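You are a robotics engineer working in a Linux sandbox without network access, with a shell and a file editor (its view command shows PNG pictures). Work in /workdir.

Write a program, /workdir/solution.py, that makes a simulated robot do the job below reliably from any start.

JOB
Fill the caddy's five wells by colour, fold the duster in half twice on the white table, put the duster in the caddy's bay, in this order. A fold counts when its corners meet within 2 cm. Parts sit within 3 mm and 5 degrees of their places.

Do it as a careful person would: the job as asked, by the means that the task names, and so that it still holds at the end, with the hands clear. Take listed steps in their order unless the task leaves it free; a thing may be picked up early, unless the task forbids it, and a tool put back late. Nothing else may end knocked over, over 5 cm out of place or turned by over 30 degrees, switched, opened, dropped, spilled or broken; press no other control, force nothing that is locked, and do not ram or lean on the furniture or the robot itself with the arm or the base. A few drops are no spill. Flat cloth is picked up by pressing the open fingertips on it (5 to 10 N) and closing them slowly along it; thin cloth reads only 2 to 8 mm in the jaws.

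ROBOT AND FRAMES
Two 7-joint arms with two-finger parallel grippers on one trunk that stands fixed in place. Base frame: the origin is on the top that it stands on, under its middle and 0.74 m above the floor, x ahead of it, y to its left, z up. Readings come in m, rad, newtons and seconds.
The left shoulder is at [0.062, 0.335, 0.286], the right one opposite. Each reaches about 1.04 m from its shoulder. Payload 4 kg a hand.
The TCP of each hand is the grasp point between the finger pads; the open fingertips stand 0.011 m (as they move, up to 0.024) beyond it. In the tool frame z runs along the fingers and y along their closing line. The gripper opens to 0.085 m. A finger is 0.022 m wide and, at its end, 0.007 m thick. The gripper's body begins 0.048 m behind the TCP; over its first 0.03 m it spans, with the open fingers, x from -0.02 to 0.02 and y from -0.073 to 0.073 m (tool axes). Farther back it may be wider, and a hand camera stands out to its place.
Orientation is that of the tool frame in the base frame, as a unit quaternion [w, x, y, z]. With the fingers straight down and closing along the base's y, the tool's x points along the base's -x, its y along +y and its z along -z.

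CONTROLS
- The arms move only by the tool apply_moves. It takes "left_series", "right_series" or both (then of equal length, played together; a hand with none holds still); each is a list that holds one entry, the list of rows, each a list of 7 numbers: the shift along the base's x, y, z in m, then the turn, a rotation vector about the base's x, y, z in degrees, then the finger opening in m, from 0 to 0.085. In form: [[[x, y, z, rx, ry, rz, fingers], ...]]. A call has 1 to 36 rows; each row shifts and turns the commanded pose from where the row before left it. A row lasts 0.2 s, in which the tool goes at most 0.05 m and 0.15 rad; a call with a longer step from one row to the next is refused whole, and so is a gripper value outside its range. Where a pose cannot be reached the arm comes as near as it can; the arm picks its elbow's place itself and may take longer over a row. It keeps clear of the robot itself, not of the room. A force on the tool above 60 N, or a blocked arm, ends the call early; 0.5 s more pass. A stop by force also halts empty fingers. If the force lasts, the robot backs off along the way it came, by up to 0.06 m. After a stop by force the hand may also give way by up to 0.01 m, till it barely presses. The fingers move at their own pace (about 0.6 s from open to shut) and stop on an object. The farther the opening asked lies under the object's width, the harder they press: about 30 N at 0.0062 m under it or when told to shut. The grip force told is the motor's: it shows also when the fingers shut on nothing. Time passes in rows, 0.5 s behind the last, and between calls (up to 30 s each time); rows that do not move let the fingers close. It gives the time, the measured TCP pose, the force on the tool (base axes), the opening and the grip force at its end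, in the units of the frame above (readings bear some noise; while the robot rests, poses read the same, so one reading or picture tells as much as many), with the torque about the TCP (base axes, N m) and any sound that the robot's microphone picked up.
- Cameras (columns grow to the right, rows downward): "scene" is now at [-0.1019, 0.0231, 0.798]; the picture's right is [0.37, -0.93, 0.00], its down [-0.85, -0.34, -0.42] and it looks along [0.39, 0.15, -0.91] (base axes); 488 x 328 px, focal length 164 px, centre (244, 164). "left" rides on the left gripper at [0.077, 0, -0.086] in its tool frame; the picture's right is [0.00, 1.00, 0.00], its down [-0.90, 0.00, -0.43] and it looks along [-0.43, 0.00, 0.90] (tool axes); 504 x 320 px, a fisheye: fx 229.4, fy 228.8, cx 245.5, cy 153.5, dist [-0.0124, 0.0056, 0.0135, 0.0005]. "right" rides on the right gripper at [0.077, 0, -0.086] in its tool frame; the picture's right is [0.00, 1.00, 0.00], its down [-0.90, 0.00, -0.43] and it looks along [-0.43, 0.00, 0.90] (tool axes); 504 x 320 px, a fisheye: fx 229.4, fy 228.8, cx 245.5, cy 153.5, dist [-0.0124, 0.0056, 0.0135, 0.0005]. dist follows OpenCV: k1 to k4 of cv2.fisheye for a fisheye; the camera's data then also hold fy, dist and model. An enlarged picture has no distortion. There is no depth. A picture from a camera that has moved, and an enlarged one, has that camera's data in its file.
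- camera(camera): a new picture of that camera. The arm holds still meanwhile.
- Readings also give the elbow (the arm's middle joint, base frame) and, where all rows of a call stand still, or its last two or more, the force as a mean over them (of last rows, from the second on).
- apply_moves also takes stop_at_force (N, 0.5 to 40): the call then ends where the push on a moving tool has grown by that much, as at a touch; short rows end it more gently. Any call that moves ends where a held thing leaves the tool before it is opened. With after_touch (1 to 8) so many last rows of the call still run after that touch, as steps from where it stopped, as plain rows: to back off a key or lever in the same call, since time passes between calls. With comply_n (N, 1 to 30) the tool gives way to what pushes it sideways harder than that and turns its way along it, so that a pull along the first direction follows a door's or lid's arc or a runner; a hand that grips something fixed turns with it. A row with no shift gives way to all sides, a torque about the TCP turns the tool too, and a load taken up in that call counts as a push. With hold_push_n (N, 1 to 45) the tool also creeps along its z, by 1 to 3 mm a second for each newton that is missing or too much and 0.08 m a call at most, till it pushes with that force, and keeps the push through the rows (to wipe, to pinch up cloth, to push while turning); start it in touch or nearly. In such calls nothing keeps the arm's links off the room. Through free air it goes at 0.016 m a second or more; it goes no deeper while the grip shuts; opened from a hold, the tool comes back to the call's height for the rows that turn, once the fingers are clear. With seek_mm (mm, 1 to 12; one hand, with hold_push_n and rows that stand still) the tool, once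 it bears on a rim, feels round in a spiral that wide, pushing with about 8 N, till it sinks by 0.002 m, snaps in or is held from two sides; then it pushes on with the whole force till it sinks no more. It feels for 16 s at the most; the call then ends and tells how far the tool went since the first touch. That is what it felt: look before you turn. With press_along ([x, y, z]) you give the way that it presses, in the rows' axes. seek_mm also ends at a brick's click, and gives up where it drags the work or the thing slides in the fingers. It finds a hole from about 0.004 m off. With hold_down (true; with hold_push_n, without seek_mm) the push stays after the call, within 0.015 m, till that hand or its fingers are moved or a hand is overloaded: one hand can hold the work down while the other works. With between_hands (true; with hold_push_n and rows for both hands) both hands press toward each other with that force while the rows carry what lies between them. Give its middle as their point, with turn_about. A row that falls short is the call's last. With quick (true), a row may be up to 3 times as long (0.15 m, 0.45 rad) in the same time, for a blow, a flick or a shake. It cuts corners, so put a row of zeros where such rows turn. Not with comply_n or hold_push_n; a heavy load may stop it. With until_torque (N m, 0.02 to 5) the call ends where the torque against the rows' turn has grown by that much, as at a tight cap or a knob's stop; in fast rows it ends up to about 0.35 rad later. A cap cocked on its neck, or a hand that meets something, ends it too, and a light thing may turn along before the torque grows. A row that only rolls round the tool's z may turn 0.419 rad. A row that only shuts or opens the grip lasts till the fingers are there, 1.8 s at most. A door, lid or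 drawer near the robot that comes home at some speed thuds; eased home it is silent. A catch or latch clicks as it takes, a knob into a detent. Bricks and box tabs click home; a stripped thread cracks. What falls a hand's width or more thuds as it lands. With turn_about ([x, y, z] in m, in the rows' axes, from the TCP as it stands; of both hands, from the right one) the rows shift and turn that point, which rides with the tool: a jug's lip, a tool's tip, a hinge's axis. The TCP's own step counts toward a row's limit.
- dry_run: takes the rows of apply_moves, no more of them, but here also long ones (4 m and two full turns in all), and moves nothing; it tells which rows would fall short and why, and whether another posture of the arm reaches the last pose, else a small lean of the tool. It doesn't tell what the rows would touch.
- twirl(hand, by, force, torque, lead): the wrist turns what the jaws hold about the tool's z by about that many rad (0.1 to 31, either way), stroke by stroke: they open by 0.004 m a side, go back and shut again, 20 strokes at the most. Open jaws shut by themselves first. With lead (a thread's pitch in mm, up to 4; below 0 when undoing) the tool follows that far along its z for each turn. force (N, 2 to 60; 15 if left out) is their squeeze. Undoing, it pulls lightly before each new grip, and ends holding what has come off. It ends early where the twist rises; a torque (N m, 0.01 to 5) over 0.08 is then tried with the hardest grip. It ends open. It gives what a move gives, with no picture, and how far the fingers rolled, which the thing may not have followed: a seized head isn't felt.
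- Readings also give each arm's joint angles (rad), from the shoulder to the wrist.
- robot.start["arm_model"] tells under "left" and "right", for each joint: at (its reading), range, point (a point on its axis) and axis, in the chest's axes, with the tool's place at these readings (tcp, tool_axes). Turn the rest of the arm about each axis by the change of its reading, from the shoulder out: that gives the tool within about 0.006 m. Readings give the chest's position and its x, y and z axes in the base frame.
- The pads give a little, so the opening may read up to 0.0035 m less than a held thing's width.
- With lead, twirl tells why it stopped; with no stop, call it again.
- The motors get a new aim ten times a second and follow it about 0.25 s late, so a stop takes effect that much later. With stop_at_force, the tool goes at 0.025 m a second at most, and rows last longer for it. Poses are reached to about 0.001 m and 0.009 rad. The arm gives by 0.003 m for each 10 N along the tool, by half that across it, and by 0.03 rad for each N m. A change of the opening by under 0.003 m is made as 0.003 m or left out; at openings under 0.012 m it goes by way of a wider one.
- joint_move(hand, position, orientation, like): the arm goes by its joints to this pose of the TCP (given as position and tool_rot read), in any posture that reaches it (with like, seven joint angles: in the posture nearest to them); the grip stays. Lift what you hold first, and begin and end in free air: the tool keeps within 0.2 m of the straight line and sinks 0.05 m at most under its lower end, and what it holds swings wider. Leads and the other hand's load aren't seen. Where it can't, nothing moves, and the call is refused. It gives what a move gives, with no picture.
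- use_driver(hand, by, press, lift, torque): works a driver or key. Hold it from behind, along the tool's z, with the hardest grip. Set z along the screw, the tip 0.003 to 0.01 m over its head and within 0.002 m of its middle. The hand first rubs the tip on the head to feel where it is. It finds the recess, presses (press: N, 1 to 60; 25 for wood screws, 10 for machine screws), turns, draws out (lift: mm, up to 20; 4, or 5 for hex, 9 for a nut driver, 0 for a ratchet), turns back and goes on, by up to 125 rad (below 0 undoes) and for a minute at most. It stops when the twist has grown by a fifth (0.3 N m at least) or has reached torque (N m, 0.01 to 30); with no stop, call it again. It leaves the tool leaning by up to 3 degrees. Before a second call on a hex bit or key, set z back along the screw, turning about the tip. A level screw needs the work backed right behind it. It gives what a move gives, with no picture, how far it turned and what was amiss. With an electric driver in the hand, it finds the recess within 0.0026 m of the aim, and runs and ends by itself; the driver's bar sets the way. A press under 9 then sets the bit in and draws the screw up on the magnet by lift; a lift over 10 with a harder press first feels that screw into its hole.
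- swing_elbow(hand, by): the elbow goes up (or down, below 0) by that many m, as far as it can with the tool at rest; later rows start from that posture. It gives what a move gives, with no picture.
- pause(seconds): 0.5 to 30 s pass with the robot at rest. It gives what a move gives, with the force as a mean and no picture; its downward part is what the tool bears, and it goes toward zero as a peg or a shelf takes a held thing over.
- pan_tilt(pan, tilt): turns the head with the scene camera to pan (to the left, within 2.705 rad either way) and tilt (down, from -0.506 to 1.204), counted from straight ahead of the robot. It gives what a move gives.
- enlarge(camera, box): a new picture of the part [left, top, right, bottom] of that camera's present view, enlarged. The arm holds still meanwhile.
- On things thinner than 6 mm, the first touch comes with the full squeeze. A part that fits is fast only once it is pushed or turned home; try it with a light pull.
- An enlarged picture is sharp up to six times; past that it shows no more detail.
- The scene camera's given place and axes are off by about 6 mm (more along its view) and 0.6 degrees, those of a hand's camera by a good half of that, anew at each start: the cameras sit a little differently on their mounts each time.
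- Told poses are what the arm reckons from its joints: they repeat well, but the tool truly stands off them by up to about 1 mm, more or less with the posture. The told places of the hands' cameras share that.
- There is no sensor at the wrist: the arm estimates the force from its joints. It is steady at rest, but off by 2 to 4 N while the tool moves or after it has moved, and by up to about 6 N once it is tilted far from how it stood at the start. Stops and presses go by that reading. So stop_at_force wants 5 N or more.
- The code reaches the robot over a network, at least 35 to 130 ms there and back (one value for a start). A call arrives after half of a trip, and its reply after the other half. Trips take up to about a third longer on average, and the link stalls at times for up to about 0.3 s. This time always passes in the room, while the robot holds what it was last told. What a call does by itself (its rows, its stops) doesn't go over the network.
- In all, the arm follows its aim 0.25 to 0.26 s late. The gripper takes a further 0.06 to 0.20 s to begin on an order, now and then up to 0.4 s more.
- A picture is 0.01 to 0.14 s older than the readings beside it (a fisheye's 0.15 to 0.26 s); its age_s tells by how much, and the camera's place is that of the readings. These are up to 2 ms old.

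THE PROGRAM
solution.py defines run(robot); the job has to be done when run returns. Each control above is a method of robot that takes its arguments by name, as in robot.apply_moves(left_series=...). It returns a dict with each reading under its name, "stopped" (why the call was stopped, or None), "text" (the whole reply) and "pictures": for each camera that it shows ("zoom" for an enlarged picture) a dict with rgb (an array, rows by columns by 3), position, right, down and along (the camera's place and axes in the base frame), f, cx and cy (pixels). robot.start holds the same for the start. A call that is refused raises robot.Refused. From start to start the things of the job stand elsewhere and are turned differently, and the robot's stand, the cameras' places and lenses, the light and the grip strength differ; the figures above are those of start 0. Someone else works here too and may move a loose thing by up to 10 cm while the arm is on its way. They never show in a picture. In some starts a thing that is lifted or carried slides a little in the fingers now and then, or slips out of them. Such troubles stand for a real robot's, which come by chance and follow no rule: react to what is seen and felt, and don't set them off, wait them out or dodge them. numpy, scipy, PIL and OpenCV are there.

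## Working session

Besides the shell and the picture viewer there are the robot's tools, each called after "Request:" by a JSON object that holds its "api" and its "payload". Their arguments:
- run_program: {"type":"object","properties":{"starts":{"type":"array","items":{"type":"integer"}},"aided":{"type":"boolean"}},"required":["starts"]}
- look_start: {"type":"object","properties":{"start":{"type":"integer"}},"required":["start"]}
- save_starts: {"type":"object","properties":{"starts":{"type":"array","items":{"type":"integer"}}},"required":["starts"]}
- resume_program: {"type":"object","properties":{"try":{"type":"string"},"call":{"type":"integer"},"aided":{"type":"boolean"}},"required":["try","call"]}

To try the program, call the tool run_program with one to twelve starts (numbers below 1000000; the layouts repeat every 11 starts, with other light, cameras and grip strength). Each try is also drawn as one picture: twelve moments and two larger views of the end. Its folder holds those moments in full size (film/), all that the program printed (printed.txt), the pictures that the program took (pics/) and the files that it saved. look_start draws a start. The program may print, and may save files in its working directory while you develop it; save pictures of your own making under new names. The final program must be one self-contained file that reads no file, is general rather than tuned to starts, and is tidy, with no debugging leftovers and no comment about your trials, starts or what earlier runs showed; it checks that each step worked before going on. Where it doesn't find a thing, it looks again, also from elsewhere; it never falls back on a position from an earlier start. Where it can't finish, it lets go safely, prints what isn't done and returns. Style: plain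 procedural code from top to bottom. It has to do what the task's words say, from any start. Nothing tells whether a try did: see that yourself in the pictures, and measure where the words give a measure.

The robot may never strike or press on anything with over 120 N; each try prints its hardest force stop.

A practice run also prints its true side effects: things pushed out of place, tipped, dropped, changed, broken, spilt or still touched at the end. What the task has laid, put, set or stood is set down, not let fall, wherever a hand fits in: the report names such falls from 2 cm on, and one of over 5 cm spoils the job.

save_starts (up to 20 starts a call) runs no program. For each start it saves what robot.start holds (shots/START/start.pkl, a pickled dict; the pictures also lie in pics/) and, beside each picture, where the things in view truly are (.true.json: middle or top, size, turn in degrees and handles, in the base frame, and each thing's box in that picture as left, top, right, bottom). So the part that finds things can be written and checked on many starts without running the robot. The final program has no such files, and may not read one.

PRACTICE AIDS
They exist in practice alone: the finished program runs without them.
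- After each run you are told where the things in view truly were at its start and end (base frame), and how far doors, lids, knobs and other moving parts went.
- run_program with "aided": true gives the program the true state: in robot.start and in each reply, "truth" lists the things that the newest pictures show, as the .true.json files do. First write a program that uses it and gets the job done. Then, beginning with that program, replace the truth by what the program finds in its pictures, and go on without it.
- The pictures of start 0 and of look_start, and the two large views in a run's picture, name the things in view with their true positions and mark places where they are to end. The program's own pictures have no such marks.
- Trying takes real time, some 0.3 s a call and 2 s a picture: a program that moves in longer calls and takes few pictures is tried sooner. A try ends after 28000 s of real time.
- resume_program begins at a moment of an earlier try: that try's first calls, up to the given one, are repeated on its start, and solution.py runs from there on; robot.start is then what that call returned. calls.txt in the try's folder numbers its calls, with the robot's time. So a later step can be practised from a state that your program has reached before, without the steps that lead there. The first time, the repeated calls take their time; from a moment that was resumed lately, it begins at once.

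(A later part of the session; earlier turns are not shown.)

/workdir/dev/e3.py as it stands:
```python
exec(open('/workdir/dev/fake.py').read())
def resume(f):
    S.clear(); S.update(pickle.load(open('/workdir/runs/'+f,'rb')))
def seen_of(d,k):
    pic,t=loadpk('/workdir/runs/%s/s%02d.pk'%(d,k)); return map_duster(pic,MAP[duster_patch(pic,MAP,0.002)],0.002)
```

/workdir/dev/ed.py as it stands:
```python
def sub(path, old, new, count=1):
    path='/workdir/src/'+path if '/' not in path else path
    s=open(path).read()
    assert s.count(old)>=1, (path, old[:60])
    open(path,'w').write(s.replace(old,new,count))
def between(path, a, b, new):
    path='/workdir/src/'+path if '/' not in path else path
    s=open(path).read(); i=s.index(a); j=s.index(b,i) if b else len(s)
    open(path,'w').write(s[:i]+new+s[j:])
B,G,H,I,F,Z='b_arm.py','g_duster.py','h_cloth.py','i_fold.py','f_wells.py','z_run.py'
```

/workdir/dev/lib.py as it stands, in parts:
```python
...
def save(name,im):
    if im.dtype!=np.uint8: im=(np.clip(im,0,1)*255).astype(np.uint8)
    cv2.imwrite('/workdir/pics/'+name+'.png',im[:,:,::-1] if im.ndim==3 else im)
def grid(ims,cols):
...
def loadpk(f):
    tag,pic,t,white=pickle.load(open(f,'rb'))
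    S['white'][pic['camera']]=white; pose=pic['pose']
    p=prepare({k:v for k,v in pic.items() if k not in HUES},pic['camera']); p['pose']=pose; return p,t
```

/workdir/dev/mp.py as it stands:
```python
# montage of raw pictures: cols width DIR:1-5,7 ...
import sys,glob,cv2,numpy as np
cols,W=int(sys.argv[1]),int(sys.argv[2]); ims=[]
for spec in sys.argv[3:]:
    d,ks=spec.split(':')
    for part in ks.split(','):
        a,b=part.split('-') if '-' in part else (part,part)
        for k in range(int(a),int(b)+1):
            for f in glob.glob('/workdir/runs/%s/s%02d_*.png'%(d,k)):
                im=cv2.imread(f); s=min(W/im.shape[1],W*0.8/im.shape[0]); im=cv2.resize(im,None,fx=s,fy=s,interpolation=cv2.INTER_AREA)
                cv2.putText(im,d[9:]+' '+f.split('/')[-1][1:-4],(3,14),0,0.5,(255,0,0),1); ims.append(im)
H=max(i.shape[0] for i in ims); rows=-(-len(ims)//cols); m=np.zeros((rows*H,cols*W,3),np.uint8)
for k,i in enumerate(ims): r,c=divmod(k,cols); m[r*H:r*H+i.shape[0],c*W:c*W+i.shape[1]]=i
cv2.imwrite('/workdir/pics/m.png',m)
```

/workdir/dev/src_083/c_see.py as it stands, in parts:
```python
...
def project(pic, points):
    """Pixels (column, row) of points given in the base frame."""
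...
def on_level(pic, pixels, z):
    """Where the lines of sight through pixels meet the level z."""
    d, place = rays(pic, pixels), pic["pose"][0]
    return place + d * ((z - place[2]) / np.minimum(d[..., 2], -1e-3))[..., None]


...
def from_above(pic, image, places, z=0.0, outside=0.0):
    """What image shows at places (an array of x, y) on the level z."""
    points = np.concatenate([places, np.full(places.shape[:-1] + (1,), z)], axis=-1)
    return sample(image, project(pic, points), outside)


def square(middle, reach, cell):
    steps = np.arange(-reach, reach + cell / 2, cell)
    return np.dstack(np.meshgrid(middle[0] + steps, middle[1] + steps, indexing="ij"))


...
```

```bash
cd /workdir && ls runs/082_start26/pics | grep png | tr '\n' ' ' | cut -c1-900; echo; grep -n "camera\|enlarge" runs/082_start26/calls.txt | tail -22 | cut -c1-100 | head -12
```

```text
434_zoom.png 438_zoom.png 439_zoom.png 442_zoom.png 450_scene.png 453_scene.png 463_zoom.png 464_zoom.png 467_zoom.png 479_zoom.png 480_zoom.png 483_zoom.png 494_zoom.png 495_zoom.png 498_zoom.png 500_right.png 503_right.png 504_zoom.png 506_zoom.png 509_scene.png 518_zoom.png 519_zoom.png 522_zoom.png 533_zoom.png 534_zoom.png 538_zoom.png 540_left.png 543_left.png 544_zoom.png 550_left.png 552_left.png 557_left.png 558_zoom.png 

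435:435 715.9 s enlarge
446:446 728.7 s enlarge
447:447 728.8 s enlarge
450:450 733.7 s enlarge
452:452 735.9 s camera
455:455 739.7 s camera
456:456 739.8 s enlarge
458:458 744.7 s enlarge
460:460 749.9 s camera
469:469 763.0 s enlarge
470:470 763.1 s enlarge
473:473 768.9 s enlarge
```

```bash
cd /workdir && python3 -c "
import cv2,numpy as np
a=cv2.imread('runs/082_start26/pics/509_scene.png'); b=cv2.imread('runs/082_start26/pics/506_zoom.png')
a=cv2.resize(a[20:220,200:470],None,fx=2.6,fy=2.6,interpolation=cv2.INTER_CUBIC); b=cv2.resize(b,None,fx=520/b.shape[0],fy=520/b.shape[0])
cv2.imwrite('pics/m.png',np.hstack([a,b[:520]]))"; grep -n "^45[6-9]\|^46[0-3]" runs/082_start26/calls.txt | cut -c1-120
```

```text
456:456 739.8 s enlarge
457:457 744.6 s apply_moves
458:458 744.7 s enlarge
459:459 749.8 s apply_moves
460:460 749.9 s camera
461:461 752.0 s apply_moves
462:462 753.0 s pause
463:463 753.8 s apply_moves
```

View /workdir/pics/m.png

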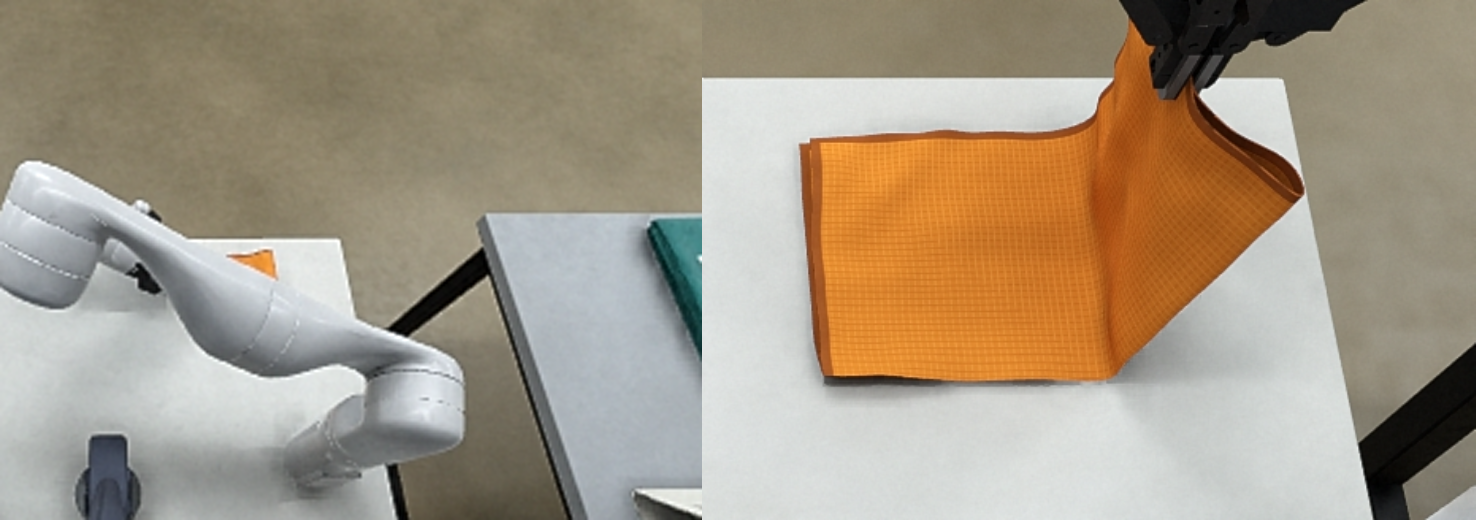

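```bash
cd /workdir && sed -n '/fold 1/,/fold 3/p' runs/083_start52/log.txt | grep "TRUE\|refit\|neat\|second\|slide" | head -12 | cut -c1-200 | sed 's/, /,/g'; python3 dev/mp.py 4 330 083_start52:21,22,23,25,29,30,32-35
```

```text
[529 952s] TRUE 20 seen [[513,404,1],[507,407,14],[199,407,3],[198,408,1]] 0.49 dist [2,15,308,309,314,315]
[529 952s] neat 1 [0.318  0.1527 0.3156 0.1545] 0.5219
[529 952s] slide left [0.3578 0.3314] [0.3552 0.3138] -89.7071
[544 975s] TRUE 21 seen [[446,175,1],[447,180,15],[420,472,-8],[419,470,-16]] 0.5 dist [8,15,293,294,297,298]
[544 975s] refit [0.3567 0.3214 5.3178] [0.0022 0.0045 0.0081] [[0.264,0.473],[0.296,0.156],[0.448,0.171],[0.418,0.485]]
[544 975s] second left [0.3559 0.4571] [-0.0966  0.9953] 55 0 55
[549 983s] TRUE 22 under [[446,175,1],[447,180,15],[417,474,0],[416,476,-6]] 0.5 dist [6,15,296,298,300,303]
[552 987s] TRUE 23 taken [[445,174,1],[447,180,15],[416,480,1],[413,479,-11]] 0.5 dist [12,15,302,302,307,307]
[553 987s] TRUE 24 seen [[445,174,1],[447,180,15],[416,480,1],[413,479,-11]] 0.5 dist [12,15,302,302,307,307]
[553 987s] refit [0.3524 0.3208 2.4316] [0.001  0.0033 0.0054] [[0.254,0.468],[0.299,0.153],[0.45,0.175],[0.407,0.487]]
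[555 992s] TRUE 25 seen [[445,173,1],[446,179,15],[437,342,145],[437,340,138]] 0.31 dist [7,15,203,209,216,222]
[555 992s] refit [ 0.3554  0.3219 -1.4526] [0.0008 0.0033 0.0044] [[0.26,0.472],[0.298,0.156],[0.449,0.173],[0.414,0.487]]
```

View /workdir/pics/m.png

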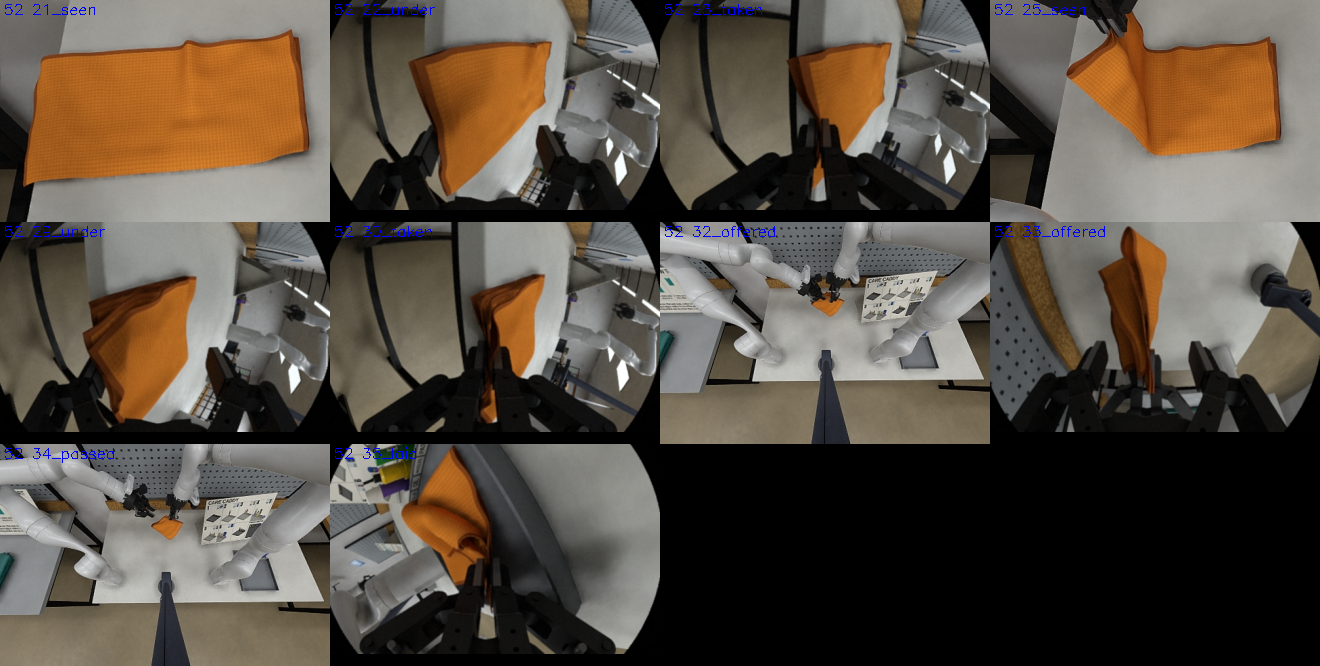

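```bash
cd /workdir && cat > /tmp/t.py <<'EOF'
exec(open('/workdir/dev/e3.py').read())
ims=[];ims2=[]
for d,k,z in (('083_start40',30,.008),('083_start44',22,.008),('083_start45',22,.008),('083_start47',29,.008),('083_start49',26,.008),('083_start52',36,.008),('083_start44',16,.004),('083_start48',13,.004),('083_start50',24,.004),('083_start52',26,.004),('083_start47',23,.004),('083_start49',20,.004)):
    resume(d+'/end.pkl'); pic,t=loadpk('/workdir/runs/%s/s%02d.pk'%(d,k)); c=np.array(t['own_corners'])
    pl=square(c[:,:2].mean(0),0.05,0.0005)
    rgb=np.dstack([from_above(pic,pic['balanced'][...,i],pl,z) for i in range(3)])
    r=rgb[...,1]/(rgb[...,0]+1e-3); m=np.median(r[(r<0.75)&(r>0.3)])
    a=np.clip(rgb,0,1).copy(); b=np.dstack([np.clip((r-m)/0.25+0.6,0,1)]*3)
    for q in c:
        p=on_level(pic,project(pic,q),z)[:2]; i,j=np.round((p-pl[0,0])/0.0005).astype(int)
        cv2.circle(a,(int(j),int(i)),2,(0,0,1),-1)
    ims.append(a); ims2.append(b); print(d,round(m,3),pic['rgb'].shape)
save('m',grid(ims[:6]+ims2[:6]+ims[6:]+ims2[6:],6))
EOF
python3 /tmp/t.py
```

```text
083_start40 0.584 (504, 504, 3)
083_start44 0.585 (504, 504, 3)
083_start45 0.587 (504, 504, 3)
083_start47 0.609 (504, 504, 3)
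083_start49 0.579 (504, 504, 3)
083_start52 0.565 (504, 504, 3)
083_start44 0.612 (328, 488, 3)
083_start48 0.594 (328, 488, 3)
083_start50 0.589 (328, 488, 3)
083_start52 0.568 (328, 488, 3)
083_start47 0.618 (328, 488, 3)
083_start49 0.579 (328, 488, 3)
```

View /workdir/pics/m.png

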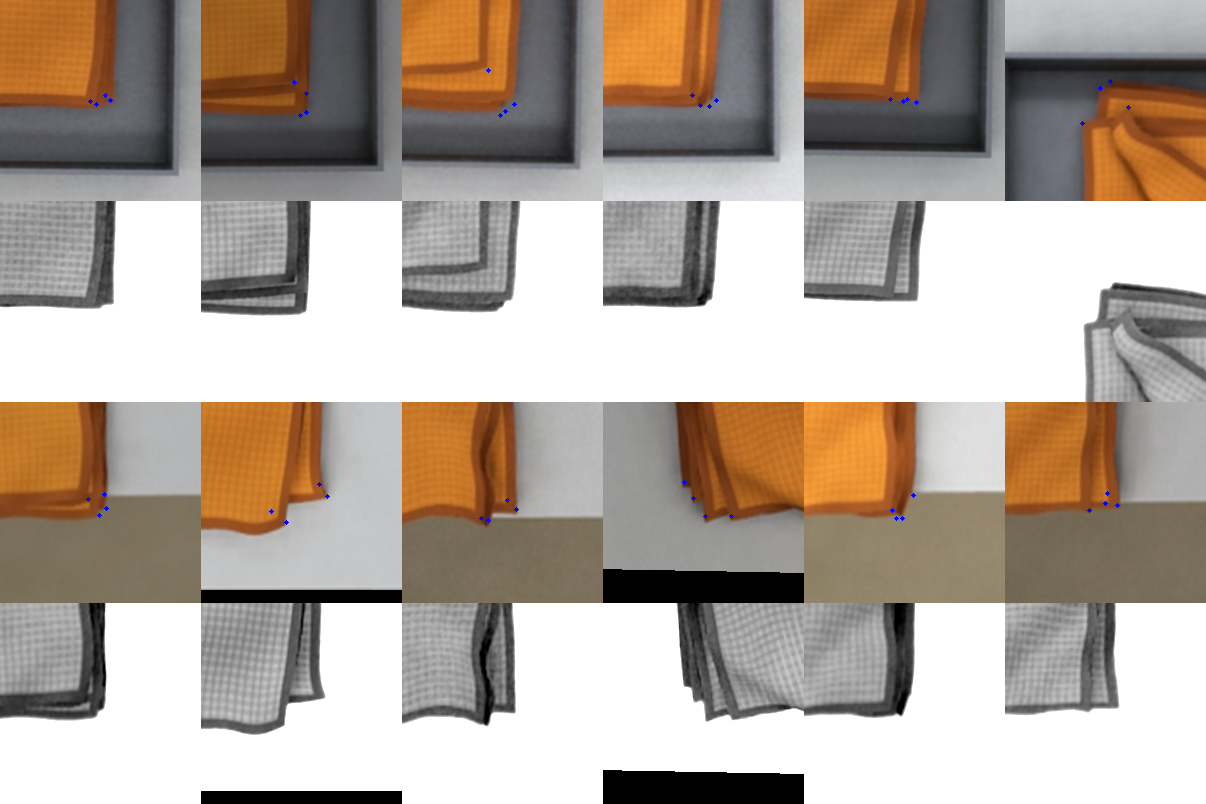

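```bash
cd /workdir && grep -h -B2 "laid False" runs/083_start*/log.txt | grep -v "pinched\|unmoved\|^--" | cut -c1-250 | head -30; python3 dev/tw.py 6 083_start42:1-17
```

```text
[277 421s] laid False [0.0032, 0.0027] [array([-0.   , -0.011, -0.002, -0.046, -1.012, -1.771,  0.   ]), array([ 0.   ,  0.008, -0.002, -0.049, -1.462,  1.516,  0.   ])]
[279 423s] laid False [0.0032, 0.0027] [array([ 0.004, -0.01 , -0.   , -0.342, -1.674, -1.005,  0.   ]), array([0., 0., 0., 0., 0., 0., 0.])]
[281 430s] laid False [0.0036, 0.0027] [array([0., 0., 0., 0., 0., 0., 0.]), array([-0.   ,  0.012,  0.001,  0.693, -0.872,  0.019,  0.   ])]
[283 432s] laid False [0.0036, 0.0027] [array([ 0.004, -0.015, -0.001, -0.616, -1.894,  0.2  ,  0.   ]), array([0., 0., 0., 0., 0., 0., 0.])]
[371 621s] laid True [0.0012] 
[372 625s] STOP apply_moves stopped in row 17 (left hand): the held thing left the tool; the commanded pose is now the measured one
[373 626s] laid False [0.0] [array([-0.006, -0.179,  0.177, -0.068, -4.921, -0.536,  0.   ])]
[583 1074s] STOP apply_moves stopped in row 18 (left hand): the held thing left the tool; the commanded pose is now the measured one
[584 1074s] laid False [0.0] [array([-0.063,  0.169, -0.085, 15.456,  0.382, -6.256,  0.   ])]
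[565 950s] laid False [0.0023, 0.0023] [array([0., 0., 0., 0., 0., 0., 0.]), array([ 0.001, -0.002, -0.011,  0.184, -0.543,  0.114,  0.   ])]
[294 378s] laid False [0.0015, 0.0023] [array([ 0.002,  0.003, -0.008,  0.178,  0.511, -0.036,  0.   ]), array([0., 0., 0., 0., 0., 0., 0.])]
[358 500s] laid False [0.0019, 0.0019] [array([-0.004, -0.001, -0.009, -0.214,  0.299, -0.124,  0.   ]), array([0., 0., 0., 0., 0., 0., 0.])]
[220 277s] laid False [0.0036] [array([ 0.001, -0.002, -0.009,  0.207,  0.263,  0.112,  0.   ])]
[407 640s] laid False [0.0028] [array([-0.004,  0.001, -0.009, -0.236,  0.539, -0.323,  0.   ])]
[607 1107s] STOP apply_moves stopped in row 7 (right hand): the held thing left the tool; the commanded pose is now the measured one
[608 1108s] laid False [0.0031, 0.0] [array([ -0.144,   0.008,  -0.176, -83.429,  -0.044,  -0.471,   0.   ]), array([ -0.363,   0.217,  -0.176, -89.358,   0.344,  -0.229,   0.   ])]
[289 471s] laid False [0.0011, 0.0025] [array([0., 0., 0., 0., 0., 0., 0.]), array([-0.003, -0.002, -0.009,  0.115, -0.229, -0.   ,  0.   ])]
[362 635s] laid False [0.0029, 0.0014] [array([0., 0., 0., 0., 0., 0., 0.]), array([-0.003, -0.001, -0.008,  0.579,  0.412,  1.212,  0.   ])]
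```

View /workdir/pics/m.png

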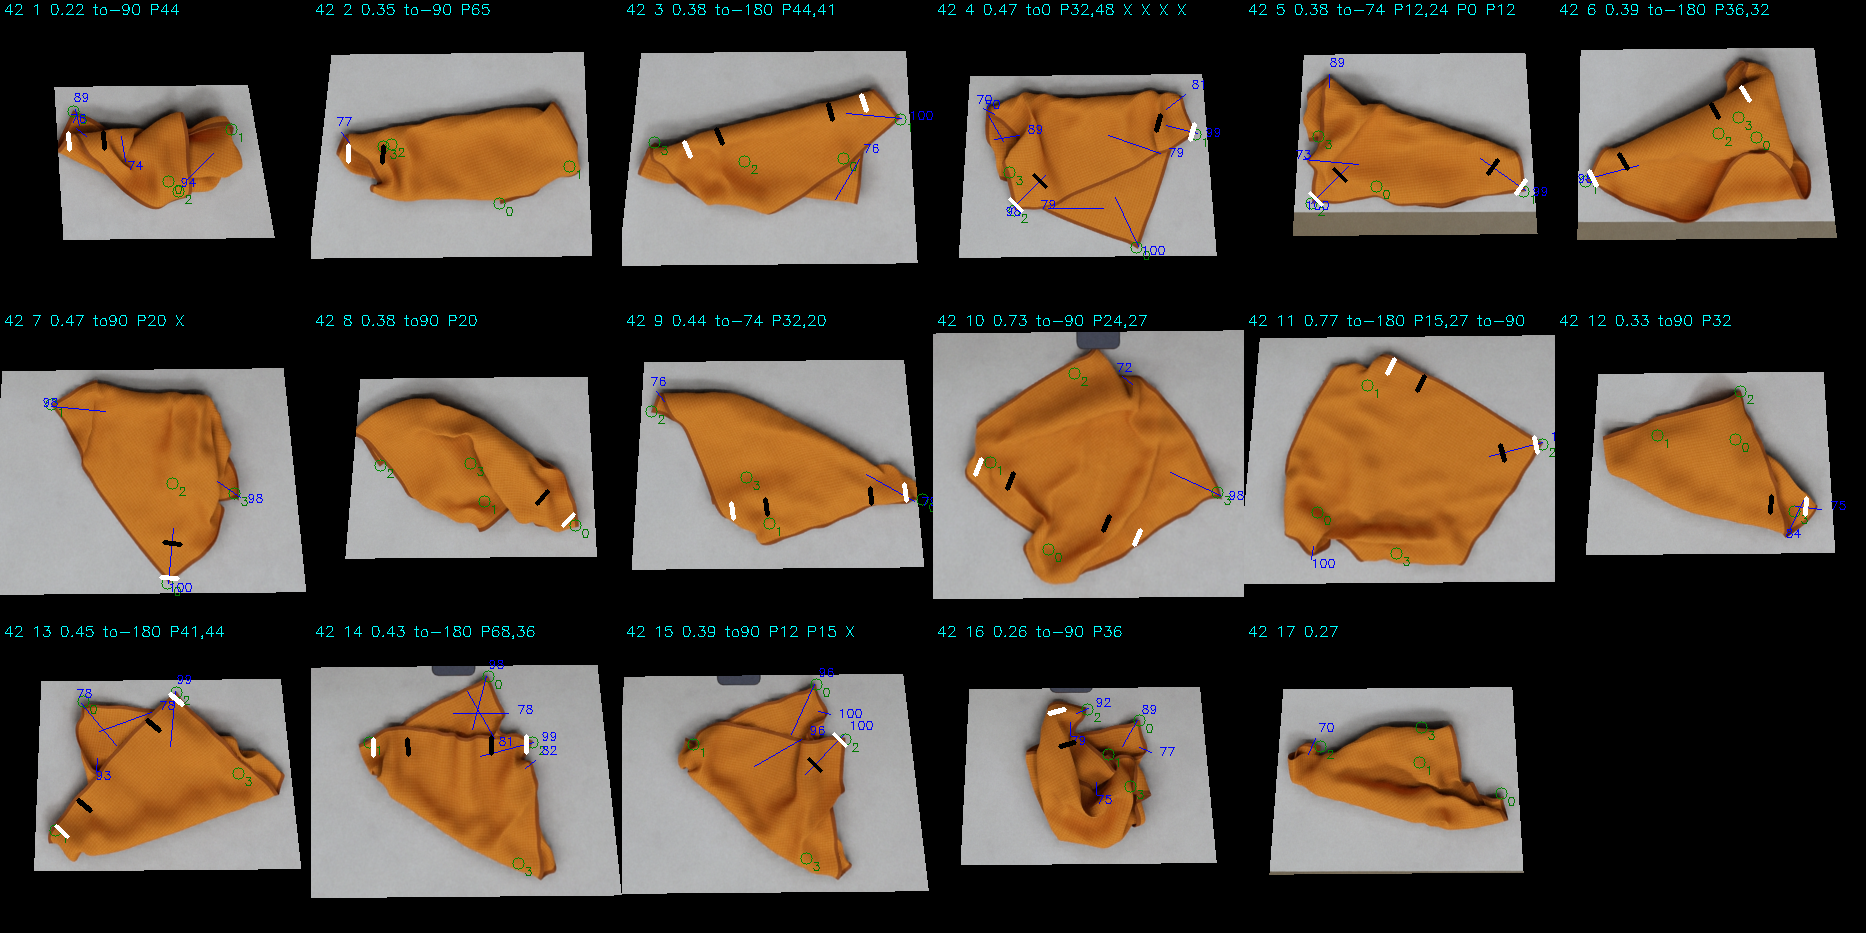

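```bash
cd /workdir && wc -l src/*.py dev/hook.py && cat src/a_head.py src/b_arm.py
```

```text
    55 src/a_head.py
   415 src/b_arm.py
   161 src/c_see.py
   141 src/d_table.py
   300 src/e_find.py
   433 src/f_wells.py
   252 src/g_duster.py
   369 src/h_cloth.py
   537 src/i_fold.py
    45 src/z_run.py
    88 dev/hook.py
  2796 total
"""Fill the caddy's wells by colour, spread and fold the duster, lay it in the caddy's bay."""
import collections
import itertools

import cv2
import numpy as np
from scipy import ndimage, optimize
from scipy.spatial.distance import cdist
from scipy.spatial.transform import Rotation

HANDS = ("left", "right")
OPEN = 0.085
UP = np.array([0.0, 0.0, 1.0])

# What the program knows at the moment: the robot, its last readings and what it has seen.
S = {}


class Stuck(Exception):
    """A step that cannot be finished."""


def unit(v):
    v = np.asarray(v, float)
    return v / (np.linalg.norm(v) + 1e-12)


def wrap(deg):
    return (deg + 180.0) % 360.0 - 180.0


def heading(v):
    return np.degrees(np.arctan2(v[1], v[0]))


def toward(deg):
    return np.array([np.cos(np.radians(deg)), np.sin(np.radians(deg))])


def left_of(way):
    return np.array([-way[1], way[0]])


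def turned(points, turn):
    return points @ np.array([toward(turn), toward(turn + 90)])


def at(xy, z):
    return np.array([xy[0], xy[1], z], float)


def other(hand):
    return HANDS[1 - HANDS.index(hand)]


# ---------------------------------------------------------------- arms
# A pose is [x, y, z, yaw, lean, side, opening]: the camera's side of the tool faces the heading
# yaw, the wrist leans that way by lean and sideways by side (degrees). Yaw is not wrapped, so that
# it also tells how the wrist is wound.

UPPER_ARM, FOREARM, WRIST_TO_TCP = 0.421, 0.314, 0.3095
CELL = 0.01
MAP_X, MAP_Y = np.arange(-0.3, 0.85, CELL), np.arange(-0.95, 0.96, CELL)
MAP = np.dstack(np.meshgrid(MAP_X, MAP_Y, indexing="ij"))
POST = [([0.01, 0, 0], [0.01, 0, 0.09], 0.05), ([0, 0, 0.1], [-0.08, 0, 0.7], 0.035)]


def make_pose(xy, z, yaw, lean=0.0, side=0.0, opening=OPEN):
    return np.array([xy[0], xy[1], z, yaw, lean, side, opening], float)


def changed(pose, shift=(0, 0, 0), z=None, opening=None):
    new = pose.copy()
    new[:len(shift)] += shift
    if z is not None:
        new[2] = z
    if opening is not None:
        new[6] = opening
    return new


def axes_of(pose):
    return Rotation.from_euler("ZYX", pose[..., 3:6], degrees=True).as_matrix() * [1.0, -1.0, -1.0]


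def tipping(way, angle):
    """The turn that tips an upright tool so that its wrist leads along way."""
    return Rotation.from_rotvec(np.cross(UP, at(way, 0)) * np.radians(angle)).as_matrix()


def oriented(pose, axes):
    """The pose with the tool's axes replaced, its yaw wound as before."""
    yaw, lean, side = Rotation.from_matrix(axes * [1, -1, -1]).as_euler("ZYX", degrees=True)
    return make_pose(pose, pose[2], pose[3] + wrap(yaw - pose[3]), lean, side, pose[6])


def wrist_of(pose):
    return pose[..., :3] - WRIST_TO_TCP * axes_of(pose)[..., 2]


def bearing(hand, pose):
    """Heading of the wrist as seen from the shoulder."""
    return heading(wrist_of(pose) - S["shoulder"][hand])


def wound(hand, pose):
    """The same pose with the yaw at which the wrist is wound least."""
    new = pose.copy()
    new[3] = bearing(hand, pose) + wrap(pose[3] - bearing(hand, pose))
    return new


def measured_axes(hand):
    w, x, y, z = S["now"][hand + "_tool_rot"]
    return Rotation.from_quat([x, y, z, w]).as_matrix()


def measured(hand):
    """The pose that the readings give, with the opening last asked."""
    pose = oriented(S["aim"][hand], measured_axes(hand))
    pose[:3] = S["now"][hand + "_position"]
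    return pose


def resync(hand):
    """Takes the aim from the readings and the winding from the last joint."""
    pose = measured(hand)
    roll = np.degrees(S["now"][hand + "_joint angles"][6]) * (-1 if hand == "left" else 1)
    expected = bearing(hand, pose) + roll
    pose[3] = expected + wrap(pose[3] - expected)
    S["aim"][hand] = pose


def posture(hand, poses):
    """Elbow, wrist and the room left to the joint limits (below 0: out of reach), elbow up."""
    poses = np.atleast_2d(poses)
    shoulder, axes, wrist = S["shoulder"][hand], axes_of(poses), wrist_of(poses)
    span = wrist - shoulder
    length, flat = np.linalg.norm(span, axis=1), np.hypot(span[:, 0], span[:, 1])
    cosine = (UPPER_ARM ** 2 + length ** 2 - FOREARM ** 2) / (2 * UPPER_ARM * length)
    rise = np.arctan2(span[:, 2], flat) + np.arccos(np.clip(cosine, -1, 1))
    out = span * [1, 1, 0] / flat[:, None]
    elbow = shoulder + UPPER_ARM * (out * np.cos(rise)[:, None] + UP * np.sin(rise)[:, None])
    forearm = (wrist - elbow) / FOREARM
    bent = np.arccos(np.clip(np.sum(forearm * axes[:, :, 2], axis=1), -1, 1))
    hinge = np.cross(forearm, axes[:, :, 2])
    outward = np.cross(axes[:, :, 2], hinge)
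    roll = np.degrees(np.arctan2(np.sum(outward * axes[:, :, 1], axis=1), np.sum(outward * axes[:, :, 0], axis=1)))
    nominal = poses[:, 3] - heading(span.T)
    roll = np.radians(nominal + wrap(roll - nominal))
    room = np.min([(length - 0.255) * 5, (0.715 - length) * 5, (flat - 0.12) * 5, 1.97 - bent, bent - 0.2,
                   2.85 - np.abs(roll)], axis=0)
    return elbow, wrist, room


def tool_balls(opening):
    """Balls (x, y, z, radius in the tool frame) that cover the fingers, the gripper and its camera."""
    finger, knuckle = opening / 2 + 0.004, 0.035 + opening * 0.25
    balls = [(0, s * finger, z, 0.011) for s in (-1, 1) for z in (0.012, -0.005)]
    balls += [(0, s * (finger + 0.008), -0.028, 0.015) for s in (-1, 1)]
    balls += [(0, s * knuckle, z, 0.02) for s in (-1, 0, 1) for z in (-0.068, -0.09)]
    balls += [(0.08, s * 0.012, -0.098, 0.024) for s in (-1, 1)] + [(0.05, 0, -0.13, 0.03)]
    balls += [(0, 0, z, 0.045) for z in (-0.12, -0.17, -0.22, -0.27, -0.31)]
    return np.array(balls)


def to_segment(points, a, b):
    a, b = np.asarray(a, float), np.asarray(b, float)
    along = np.sum((points - a) * (b - a), axis=-1) / (np.sum((b - a) ** 2, axis=-1) + 1e-12)
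    return np.linalg.norm(points - a - np.clip(along, 0, 1)[..., None] * (b - a), axis=-1)


def balls_at(poses, load=0.0):
    """The tool's balls at poses; load is how far something in the jaws hangs below the TCP."""
    poses = np.atleast_2d(poses)
    balls = tool_balls(poses[:, 6].max())
    centres = poses[:, None, :3] + np.einsum("nij,kj->nki", axes_of(poses), balls[:, :3])
    radii = balls[:, 3]
    if load:
        centres = np.concatenate([centres, poses[:, None, :3] - UP * (load - 0.02)], axis=1)
        radii = np.append(radii, 0.02)
    return centres, radii


def gap_to_robot(hand, poses, load=0.0):
    """For each pose, the arm's gap to the post, the arms' feet and its own upper arm."""
    centres, radii = balls_at(poses, load)
    elbow, wrist, _ = posture(hand, poses)
    shoulder = S["shoulder"][hand]
    parts = POST + [(s * [1, 1, 0], s, 0.052) for s in S["shoulder"].values()]
    gaps = [(to_segment(centres, a, b) - r - radii).min(1) for a, b, r in parts]
    gaps.append((to_segment(centres, shoulder, elbow[:, None]) - 0.05 - radii).min(1))
    links = np.concatenate([np.linspace(elbow, wrist, 6), np.linspace(elbow, shoulder, 6)])
    gaps += [to_segment(links, a, b).min(0) - r - 0.05 for a, b, r in POST]
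    return np.min(gaps, axis=0)


def arm_balls(hand, poses):
    """Balls that cover the whole arm at each of the poses."""
    centres, radii = balls_at(poses)
    elbow, wrist, _ = posture(hand, poses)
    links = np.concatenate([np.linspace(elbow, wrist, 6), np.linspace(elbow, S["shoulder"][hand], 7)])
    return np.concatenate([centres, links.transpose(1, 0, 2)], axis=1), np.append(radii, [0.05] * 13)


def gap_between(poses):
    """The gap between the two arms, for each of the poses of both."""
    (a, a_radii), (b, b_radii) = (arm_balls(hand, poses[hand]) for hand in HANDS)
    return (np.linalg.norm(a[:, :, None] - b[:, None], axis=3) - a_radii[:, None] - b_radii).min((1, 2))


def gaps_crosswise(poses):
    """The gap between the two arms, for each pose of the left one (rows) with each of the right one."""
    (a, a_radii), (b, b_radii) = (arm_balls(hand, poses[hand]) for hand in HANDS)
    apart = cdist(a.reshape(-1, 3), b.reshape(-1, 3)).reshape(a.shape[:2] + b.shape[:2])
    return ((apart - a_radii[:, None, None]).min(1) - b_radii).min(2)


def beside_things(poses, things, load):
    """The tool's balls, the things (x, y, radius, height) near them and the level gaps between them."""
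    centres, radii = balls_at(poses, load)
    flat = centres[..., :2].reshape(-1, 2)
    things = np.vstack([things, [9, 9, 0, 0]])
    near = np.all((things[:, :2] > flat.min(0) - 0.12) & (things[:, :2] < flat.max(0) + 0.12), axis=1)
    things = things[near | (things[:, 0] == 9)]
    beside = np.hypot(centres[:, :, None, 0] - things[:, 0], centres[:, :, None, 1] - things[:, 1]) - things[:, 2]
    return centres, radii, things, np.maximum(beside, 0)


def gap_to_things(poses, things, load=0.0):
    """Least gap between the tool at poses and things."""
    centres, radii, things, beside = beside_things(poses, things, load)
    return (np.hypot(beside, np.maximum(centres[:, :, None, 2] - things[:, 3], 0)) - radii[:, None]).min()


def gap_to_table(poses):
    """For each pose, the least height over the table of the gripper's body, its camera and the wrist."""
    centres, radii = balls_at(poses)
    return (centres[:, 6:, 2] - radii[6:]).min(1)


def lowest_clear(poses, things, load, margins):
    """For each pose, the lowest z at which the tool passes over the things with the margin."""
    centres, radii, things, beside = beside_things(poses, things, load)
    over = (radii[None, :, None] + margins[:, None, None]) ** 2 - beside ** 2
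    needed = np.where(over > 0, things[:, 3] + np.sqrt(np.maximum(over, 0)), -1).max(2)
    return (needed - centres[..., 2]).max(1) + poses[:, 2]


def fits(hand, poses, things, room=0.02, gap=0.01):
    """Whether the arm reaches all the poses without touching anything."""
    return (posture(hand, poses)[2].min() > room and gap_to_robot(hand, poses).min() > gap
            and gap_to_things(poses, things) > gap)


def line(start, end, step=0.04, turn=7.5):
    """Poses a row apart from start (left out) to end; the opening is set at once."""
    angle = np.degrees(Rotation.from_matrix(axes_of(start).T @ axes_of(end)).magnitude())
    angle = max(angle, np.abs(end - start)[3:6].max())
    count = max(1, int(np.ceil(max(np.linalg.norm((end - start)[:3]) / step, angle / turn) - 1e-6)))
    poses = np.linspace(start, end, count + 1)[1:]
    poses[:, 6] = end[6]
    return poses


def through(start, stops, step=0.04):
    stops = [start] + list(stops)
    return np.concatenate([line(a, b, step) for a, b in zip(stops, stops[1:])])


def together(start, stops, step=0.02):
    """Poses a row apart for the hands in stops, which reach each stop at the same time."""
    paths = {hand: [] for hand in stops[0]}
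    for stop in stops:
        count = max(len(line(start[hand], stop[hand], step)) for hand in paths)
        for hand in paths:
            paths[hand].append(np.linspace(changed(start[hand], opening=stop[hand][6]), stop[hand], count + 1)[1:])
        start = stop
    return {hand: np.concatenate(parts) for hand, parts in paths.items()}


def paced(poses, step, turn=0.135):
    """The way through poses (the first one left out), cut into rows of equal effort."""
    axes = axes_of(poses)
    turns = Rotation.from_matrix(axes[1:] @ axes[:-1].transpose(0, 2, 1)).magnitude()
    effort = np.maximum(np.linalg.norm(np.diff(poses[:, :3], axis=0), axis=1) / step, turns / turn)
    effort = np.concatenate([[0], np.cumsum(effort + 1e-9)])
    marks = np.linspace(0, effort[-1], int(np.ceil(effort[-1])) + 1)[1:]
    rows = np.array([np.interp(marks, effort, column) for column in poses.T]).T
    rows[:, 6] = poses[-1, 6]
    return rows


def rows_of(start, poses):
    chain = np.vstack([start, poses])
    axes = axes_of(chain)
    turns = Rotation.from_matrix(axes[1:] @ axes[:-1].transpose(0, 2, 1)).as_rotvec(degrees=True)
    return np.hstack([np.diff(chain[:, :3], axis=0), turns, np.clip(chain[1:, 6:], 0, OPEN)]).tolist()


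def series_of(paths, rows):
    return {hand + "_series": [rows_of(S["aim"][hand], poses[rows])] for hand, poses in paths.items()}


def padded(paths):
    """The paths made equally long by waiting at their ends, and that length."""
    count = max(len(poses) for poses in paths.values())
    return {hand: np.vstack([poses] + [poses[-1]] * (count - len(poses))) for hand, poses in paths.items()}, count


def in_reach(paths):
    """Asks the robot whether the hands can follow the paths from where they stand."""
    paths, count = padded(paths)
    try:
        reply = S["robot"].dry_run(**series_of(paths, np.round(np.linspace(0, count - 1, min(count, 36))).astype(int)))
    except S["robot"].Refused:
        return False
    return "fall short" not in reply["text"]


def play(paths, **options):
    """Plays the poses of one or both hands; tells whether they got to the end."""
    paths, count = padded(paths)
    for part in np.array_split(np.arange(count), -(-count // 36)):
        S["now"] = S["robot"].apply_moves(**series_of(paths, part), **options)
        arrived = not S["now"]["stopped"]
        for hand, poses in paths.items():
            S["aim"][hand] = poses[part[-1]].copy()
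            off = np.abs(measured(hand) - S["aim"][hand])
            missed = off[:3].max() > 0.008 or off[3:6].max() > 3
            if S["now"]["stopped"] or missed or "hold_push_n" in options:
                S["aim"][hand] = measured(hand)
            arrived = arrived and not missed
        if not arrived:
            return False
    return True


def move(hand, *stops, step=0.04, **options):
    return play({hand: through(S["aim"][hand], stops, step)}, **options)


def move_together(*stops, step=0.02, **options):
    return play(together(S["aim"], stops, step), **options)


def grip(hand, opening):
    return move(hand, changed(S["aim"][hand], opening=opening))


def width(hand):
    return S["now"][hand + "_width"]


def rest(seconds=0.5):
    S["now"] = S["robot"].pause(seconds=seconds)


def route(hand, start, goal, shape, things, load, least):
    """A clear way round the shoulder, as low as may be, or None; shape bends it and twists the tool."""
    shoulder = S["shoulder"][hand][:2]
    a, b = start[:2] - shoulder, goal[:2] - shoulder
    t = np.linspace(0, 1, 31)
    bump = np.sin(np.pi * t)
    radius = np.linalg.norm(a) * (1 - t) + np.linalg.norm(b) * t + bump * (shape[0] * (1 - t) + shape[1] * t)
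    poses = np.linspace(start, goal, len(t))
    poses[:, :2] = shoulder + radius[:, None] * toward(heading(a) * (1 - t) + heading(b) * t).T
    poses[:, 3] += bump * shape[2]
    poses[:, 6] = max(start[6], goal[6], width(hand))
    ease = np.minimum(1, 5 * bump)
    z = np.maximum(lowest_clear(poses, things, load, 0.003 + 0.019 * ease), least)
    z[[0, -1]] = np.maximum(z[[0, -1]], [start[2], goal[2]])
    run = np.concatenate([[0], np.cumsum(np.linalg.norm(np.diff(poses[:, :2], axis=0), axis=1))])
    for _ in range(12):
        poses[:, 2] = (ndimage.maximum_filter1d(z, 3) - np.abs(run[:, None] - run) * (1.0 if load else 0.4)).max(1)
        if poses[:, 2].max() > 0.5:
            return None
        tight = (posture(hand, poses)[2] < 0.03 * ease - 0.03) | (gap_to_robot(hand, poses, load) < 0.022 * ease - 0.01)
        if not tight[1:-1].any():
            apart = gap_between({hand: poses, other(hand): S["aim"][other(hand)]}) > 0.025 * ease - 0.01
            return np.vstack([start, poses, goal]) if apart[1:-1].all() else None
        z = np.where(tight, poses[:, 2] + 0.025, z)
    return None


def travel(hand, goal, load=0.0, least=0.1, step=0.042, things=None):
    """Takes the hand to goal by a clear way; a load is kept low over open table. Tells if it got there."""
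    start = S["aim"][hand]
    things = obstacles() if things is None else things
    far = np.linalg.norm(goal[:2] - start[:2]) > 0.1
    bends = (0.0, -0.14, -0.07, 0.07, 0.14) if load and far else (0.0,)
    ways = []
    for shapes in (itertools.product(bends, bends, (0, -50, 50) if load and far else (0,)),
                   ((b, b, twist) for b in (0.0, -0.08, 0.08, 0.16) for twist in (0, -45, 45))):
        for shape in shapes:
            poses = route(hand, start, goal, shape, things, load, least)
            if poses is not None:
                poses = paced(poses, step, 0.1 if load else 0.135)
                ways.append((len(poses) + (drop_risk(poses, load) if load else 0), poses))
        if ways and (load or min(way[1][:, 2].max() for way in ways) < max(start[2], goal[2]) + 0.08):
            break
    for _, poses in sorted(ways, key=lambda way: way[0])[:5]:
        if in_reach({hand: poses}):
            return play({hand: poses})
    return False


def travel_together(goals, least, things):
    """Takes the hands to their goals, at the same time where their ways allow it. Tells if they got there."""
    def way(hand, bend, wait):
        poses = route(hand, S["aim"][hand], goals[hand], (bend, bend, 0), things, 0.0, least)
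        return None if poses is None else np.vstack([S["aim"][hand]] * wait + [paced(poses, 0.042)])

    for waits in ((0, 0), (10, 0), (0, 10)) if len(goals) == 2 else ():
        for bends in sorted(itertools.product((0, -0.1, 0.1), repeat=2), key=lambda bends: np.abs(bends).sum()):
            ways = {hand: way(hand, bend, wait) for hand, bend, wait in zip(goals, bends, waits)}
            if all(poses is not None for poses in ways.values()) and gap_between(padded(ways)[0]).min() > 0.008 and in_reach(ways):
                return play(ways)
    left_over = [hand for hand, goal in goals.items() if not travel(hand, goal, least=least, things=things)]
    return all(travel(hand, goals[hand], least=least, things=things) for hand in left_over)


def parked(hand):
    s = 1 if hand == "left" else -1
    return make_pose(S["shoulder"][hand][:2] + 0.3 * toward(60 * s), 0.38, 75 * s, -10, opening=S["aim"][hand][6])


def unwind(hand):
    """Parks the arm by its joints, elbow up and wrist unwound; tells whether that could be done."""
    goal, s = parked(hand), -1 if hand == "left" else 1
    x, y, z, w = Rotation.from_matrix(axes_of(goal)).as_quat()
    first = s * np.radians(bearing(hand, goal))
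    try:
        S["now"] = S["robot"].joint_move(hand=hand, position=goal[:3].tolist(), orientation=[w, x, y, z],
                                         like=[first, 0.2, 0, 1.5, 0, 1.4, s * np.radians(goal[3]) - first])
    except S["robot"].Refused:
        return False
    resync(hand)
    return True


def raise_elbow(hand):
    """Swings the elbow up again where it has wandered off to the side."""
    if np.linalg.norm(posture(hand, S["aim"][hand])[0][0] - S["now"][hand + "_elbow"]) > 0.06:
        trace("elbow", hand, posture(hand, S["aim"][hand])[0][0], S["now"][hand + "_elbow"])
        try:
            S["now"] = S["robot"].swing_elbow(hand=hand, by=0.3)
        except S["robot"].Refused:
            pass


def park(*hands):
    """Takes the hands up and aside, out of the head camera's view of the table's middle."""
    def away():
        return [hand for hand in hands if np.abs(S["aim"][hand] - parked(hand))[:3].max() > 0.01]

    for hand in away():
        raise_elbow(hand)
    travel_together({hand: parked(hand) for hand in away()}, 0.14, obstacles())
    for hand in away():
        now = S["aim"][hand]
        trace("hard to park", hand, now)
        move(hand, changed(now, z=max(now[2], 0.4)), changed(now, (min(0, 0.38 - now[0]), 0), z=0.41))
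        if not travel(hand, parked(hand)) and not unwind(hand):
            raise Stuck(f"the {hand} arm can't get out of the way")
    for hand in hands:
        joints = S["now"][hand + "_joint angles"]
        if not -0.35 < joints[1] < 0.1 or abs(joints[4]) > 1:
            trace("unwind", hand, joints, unwind(hand), S["now"][hand + "_joint angles"])
```

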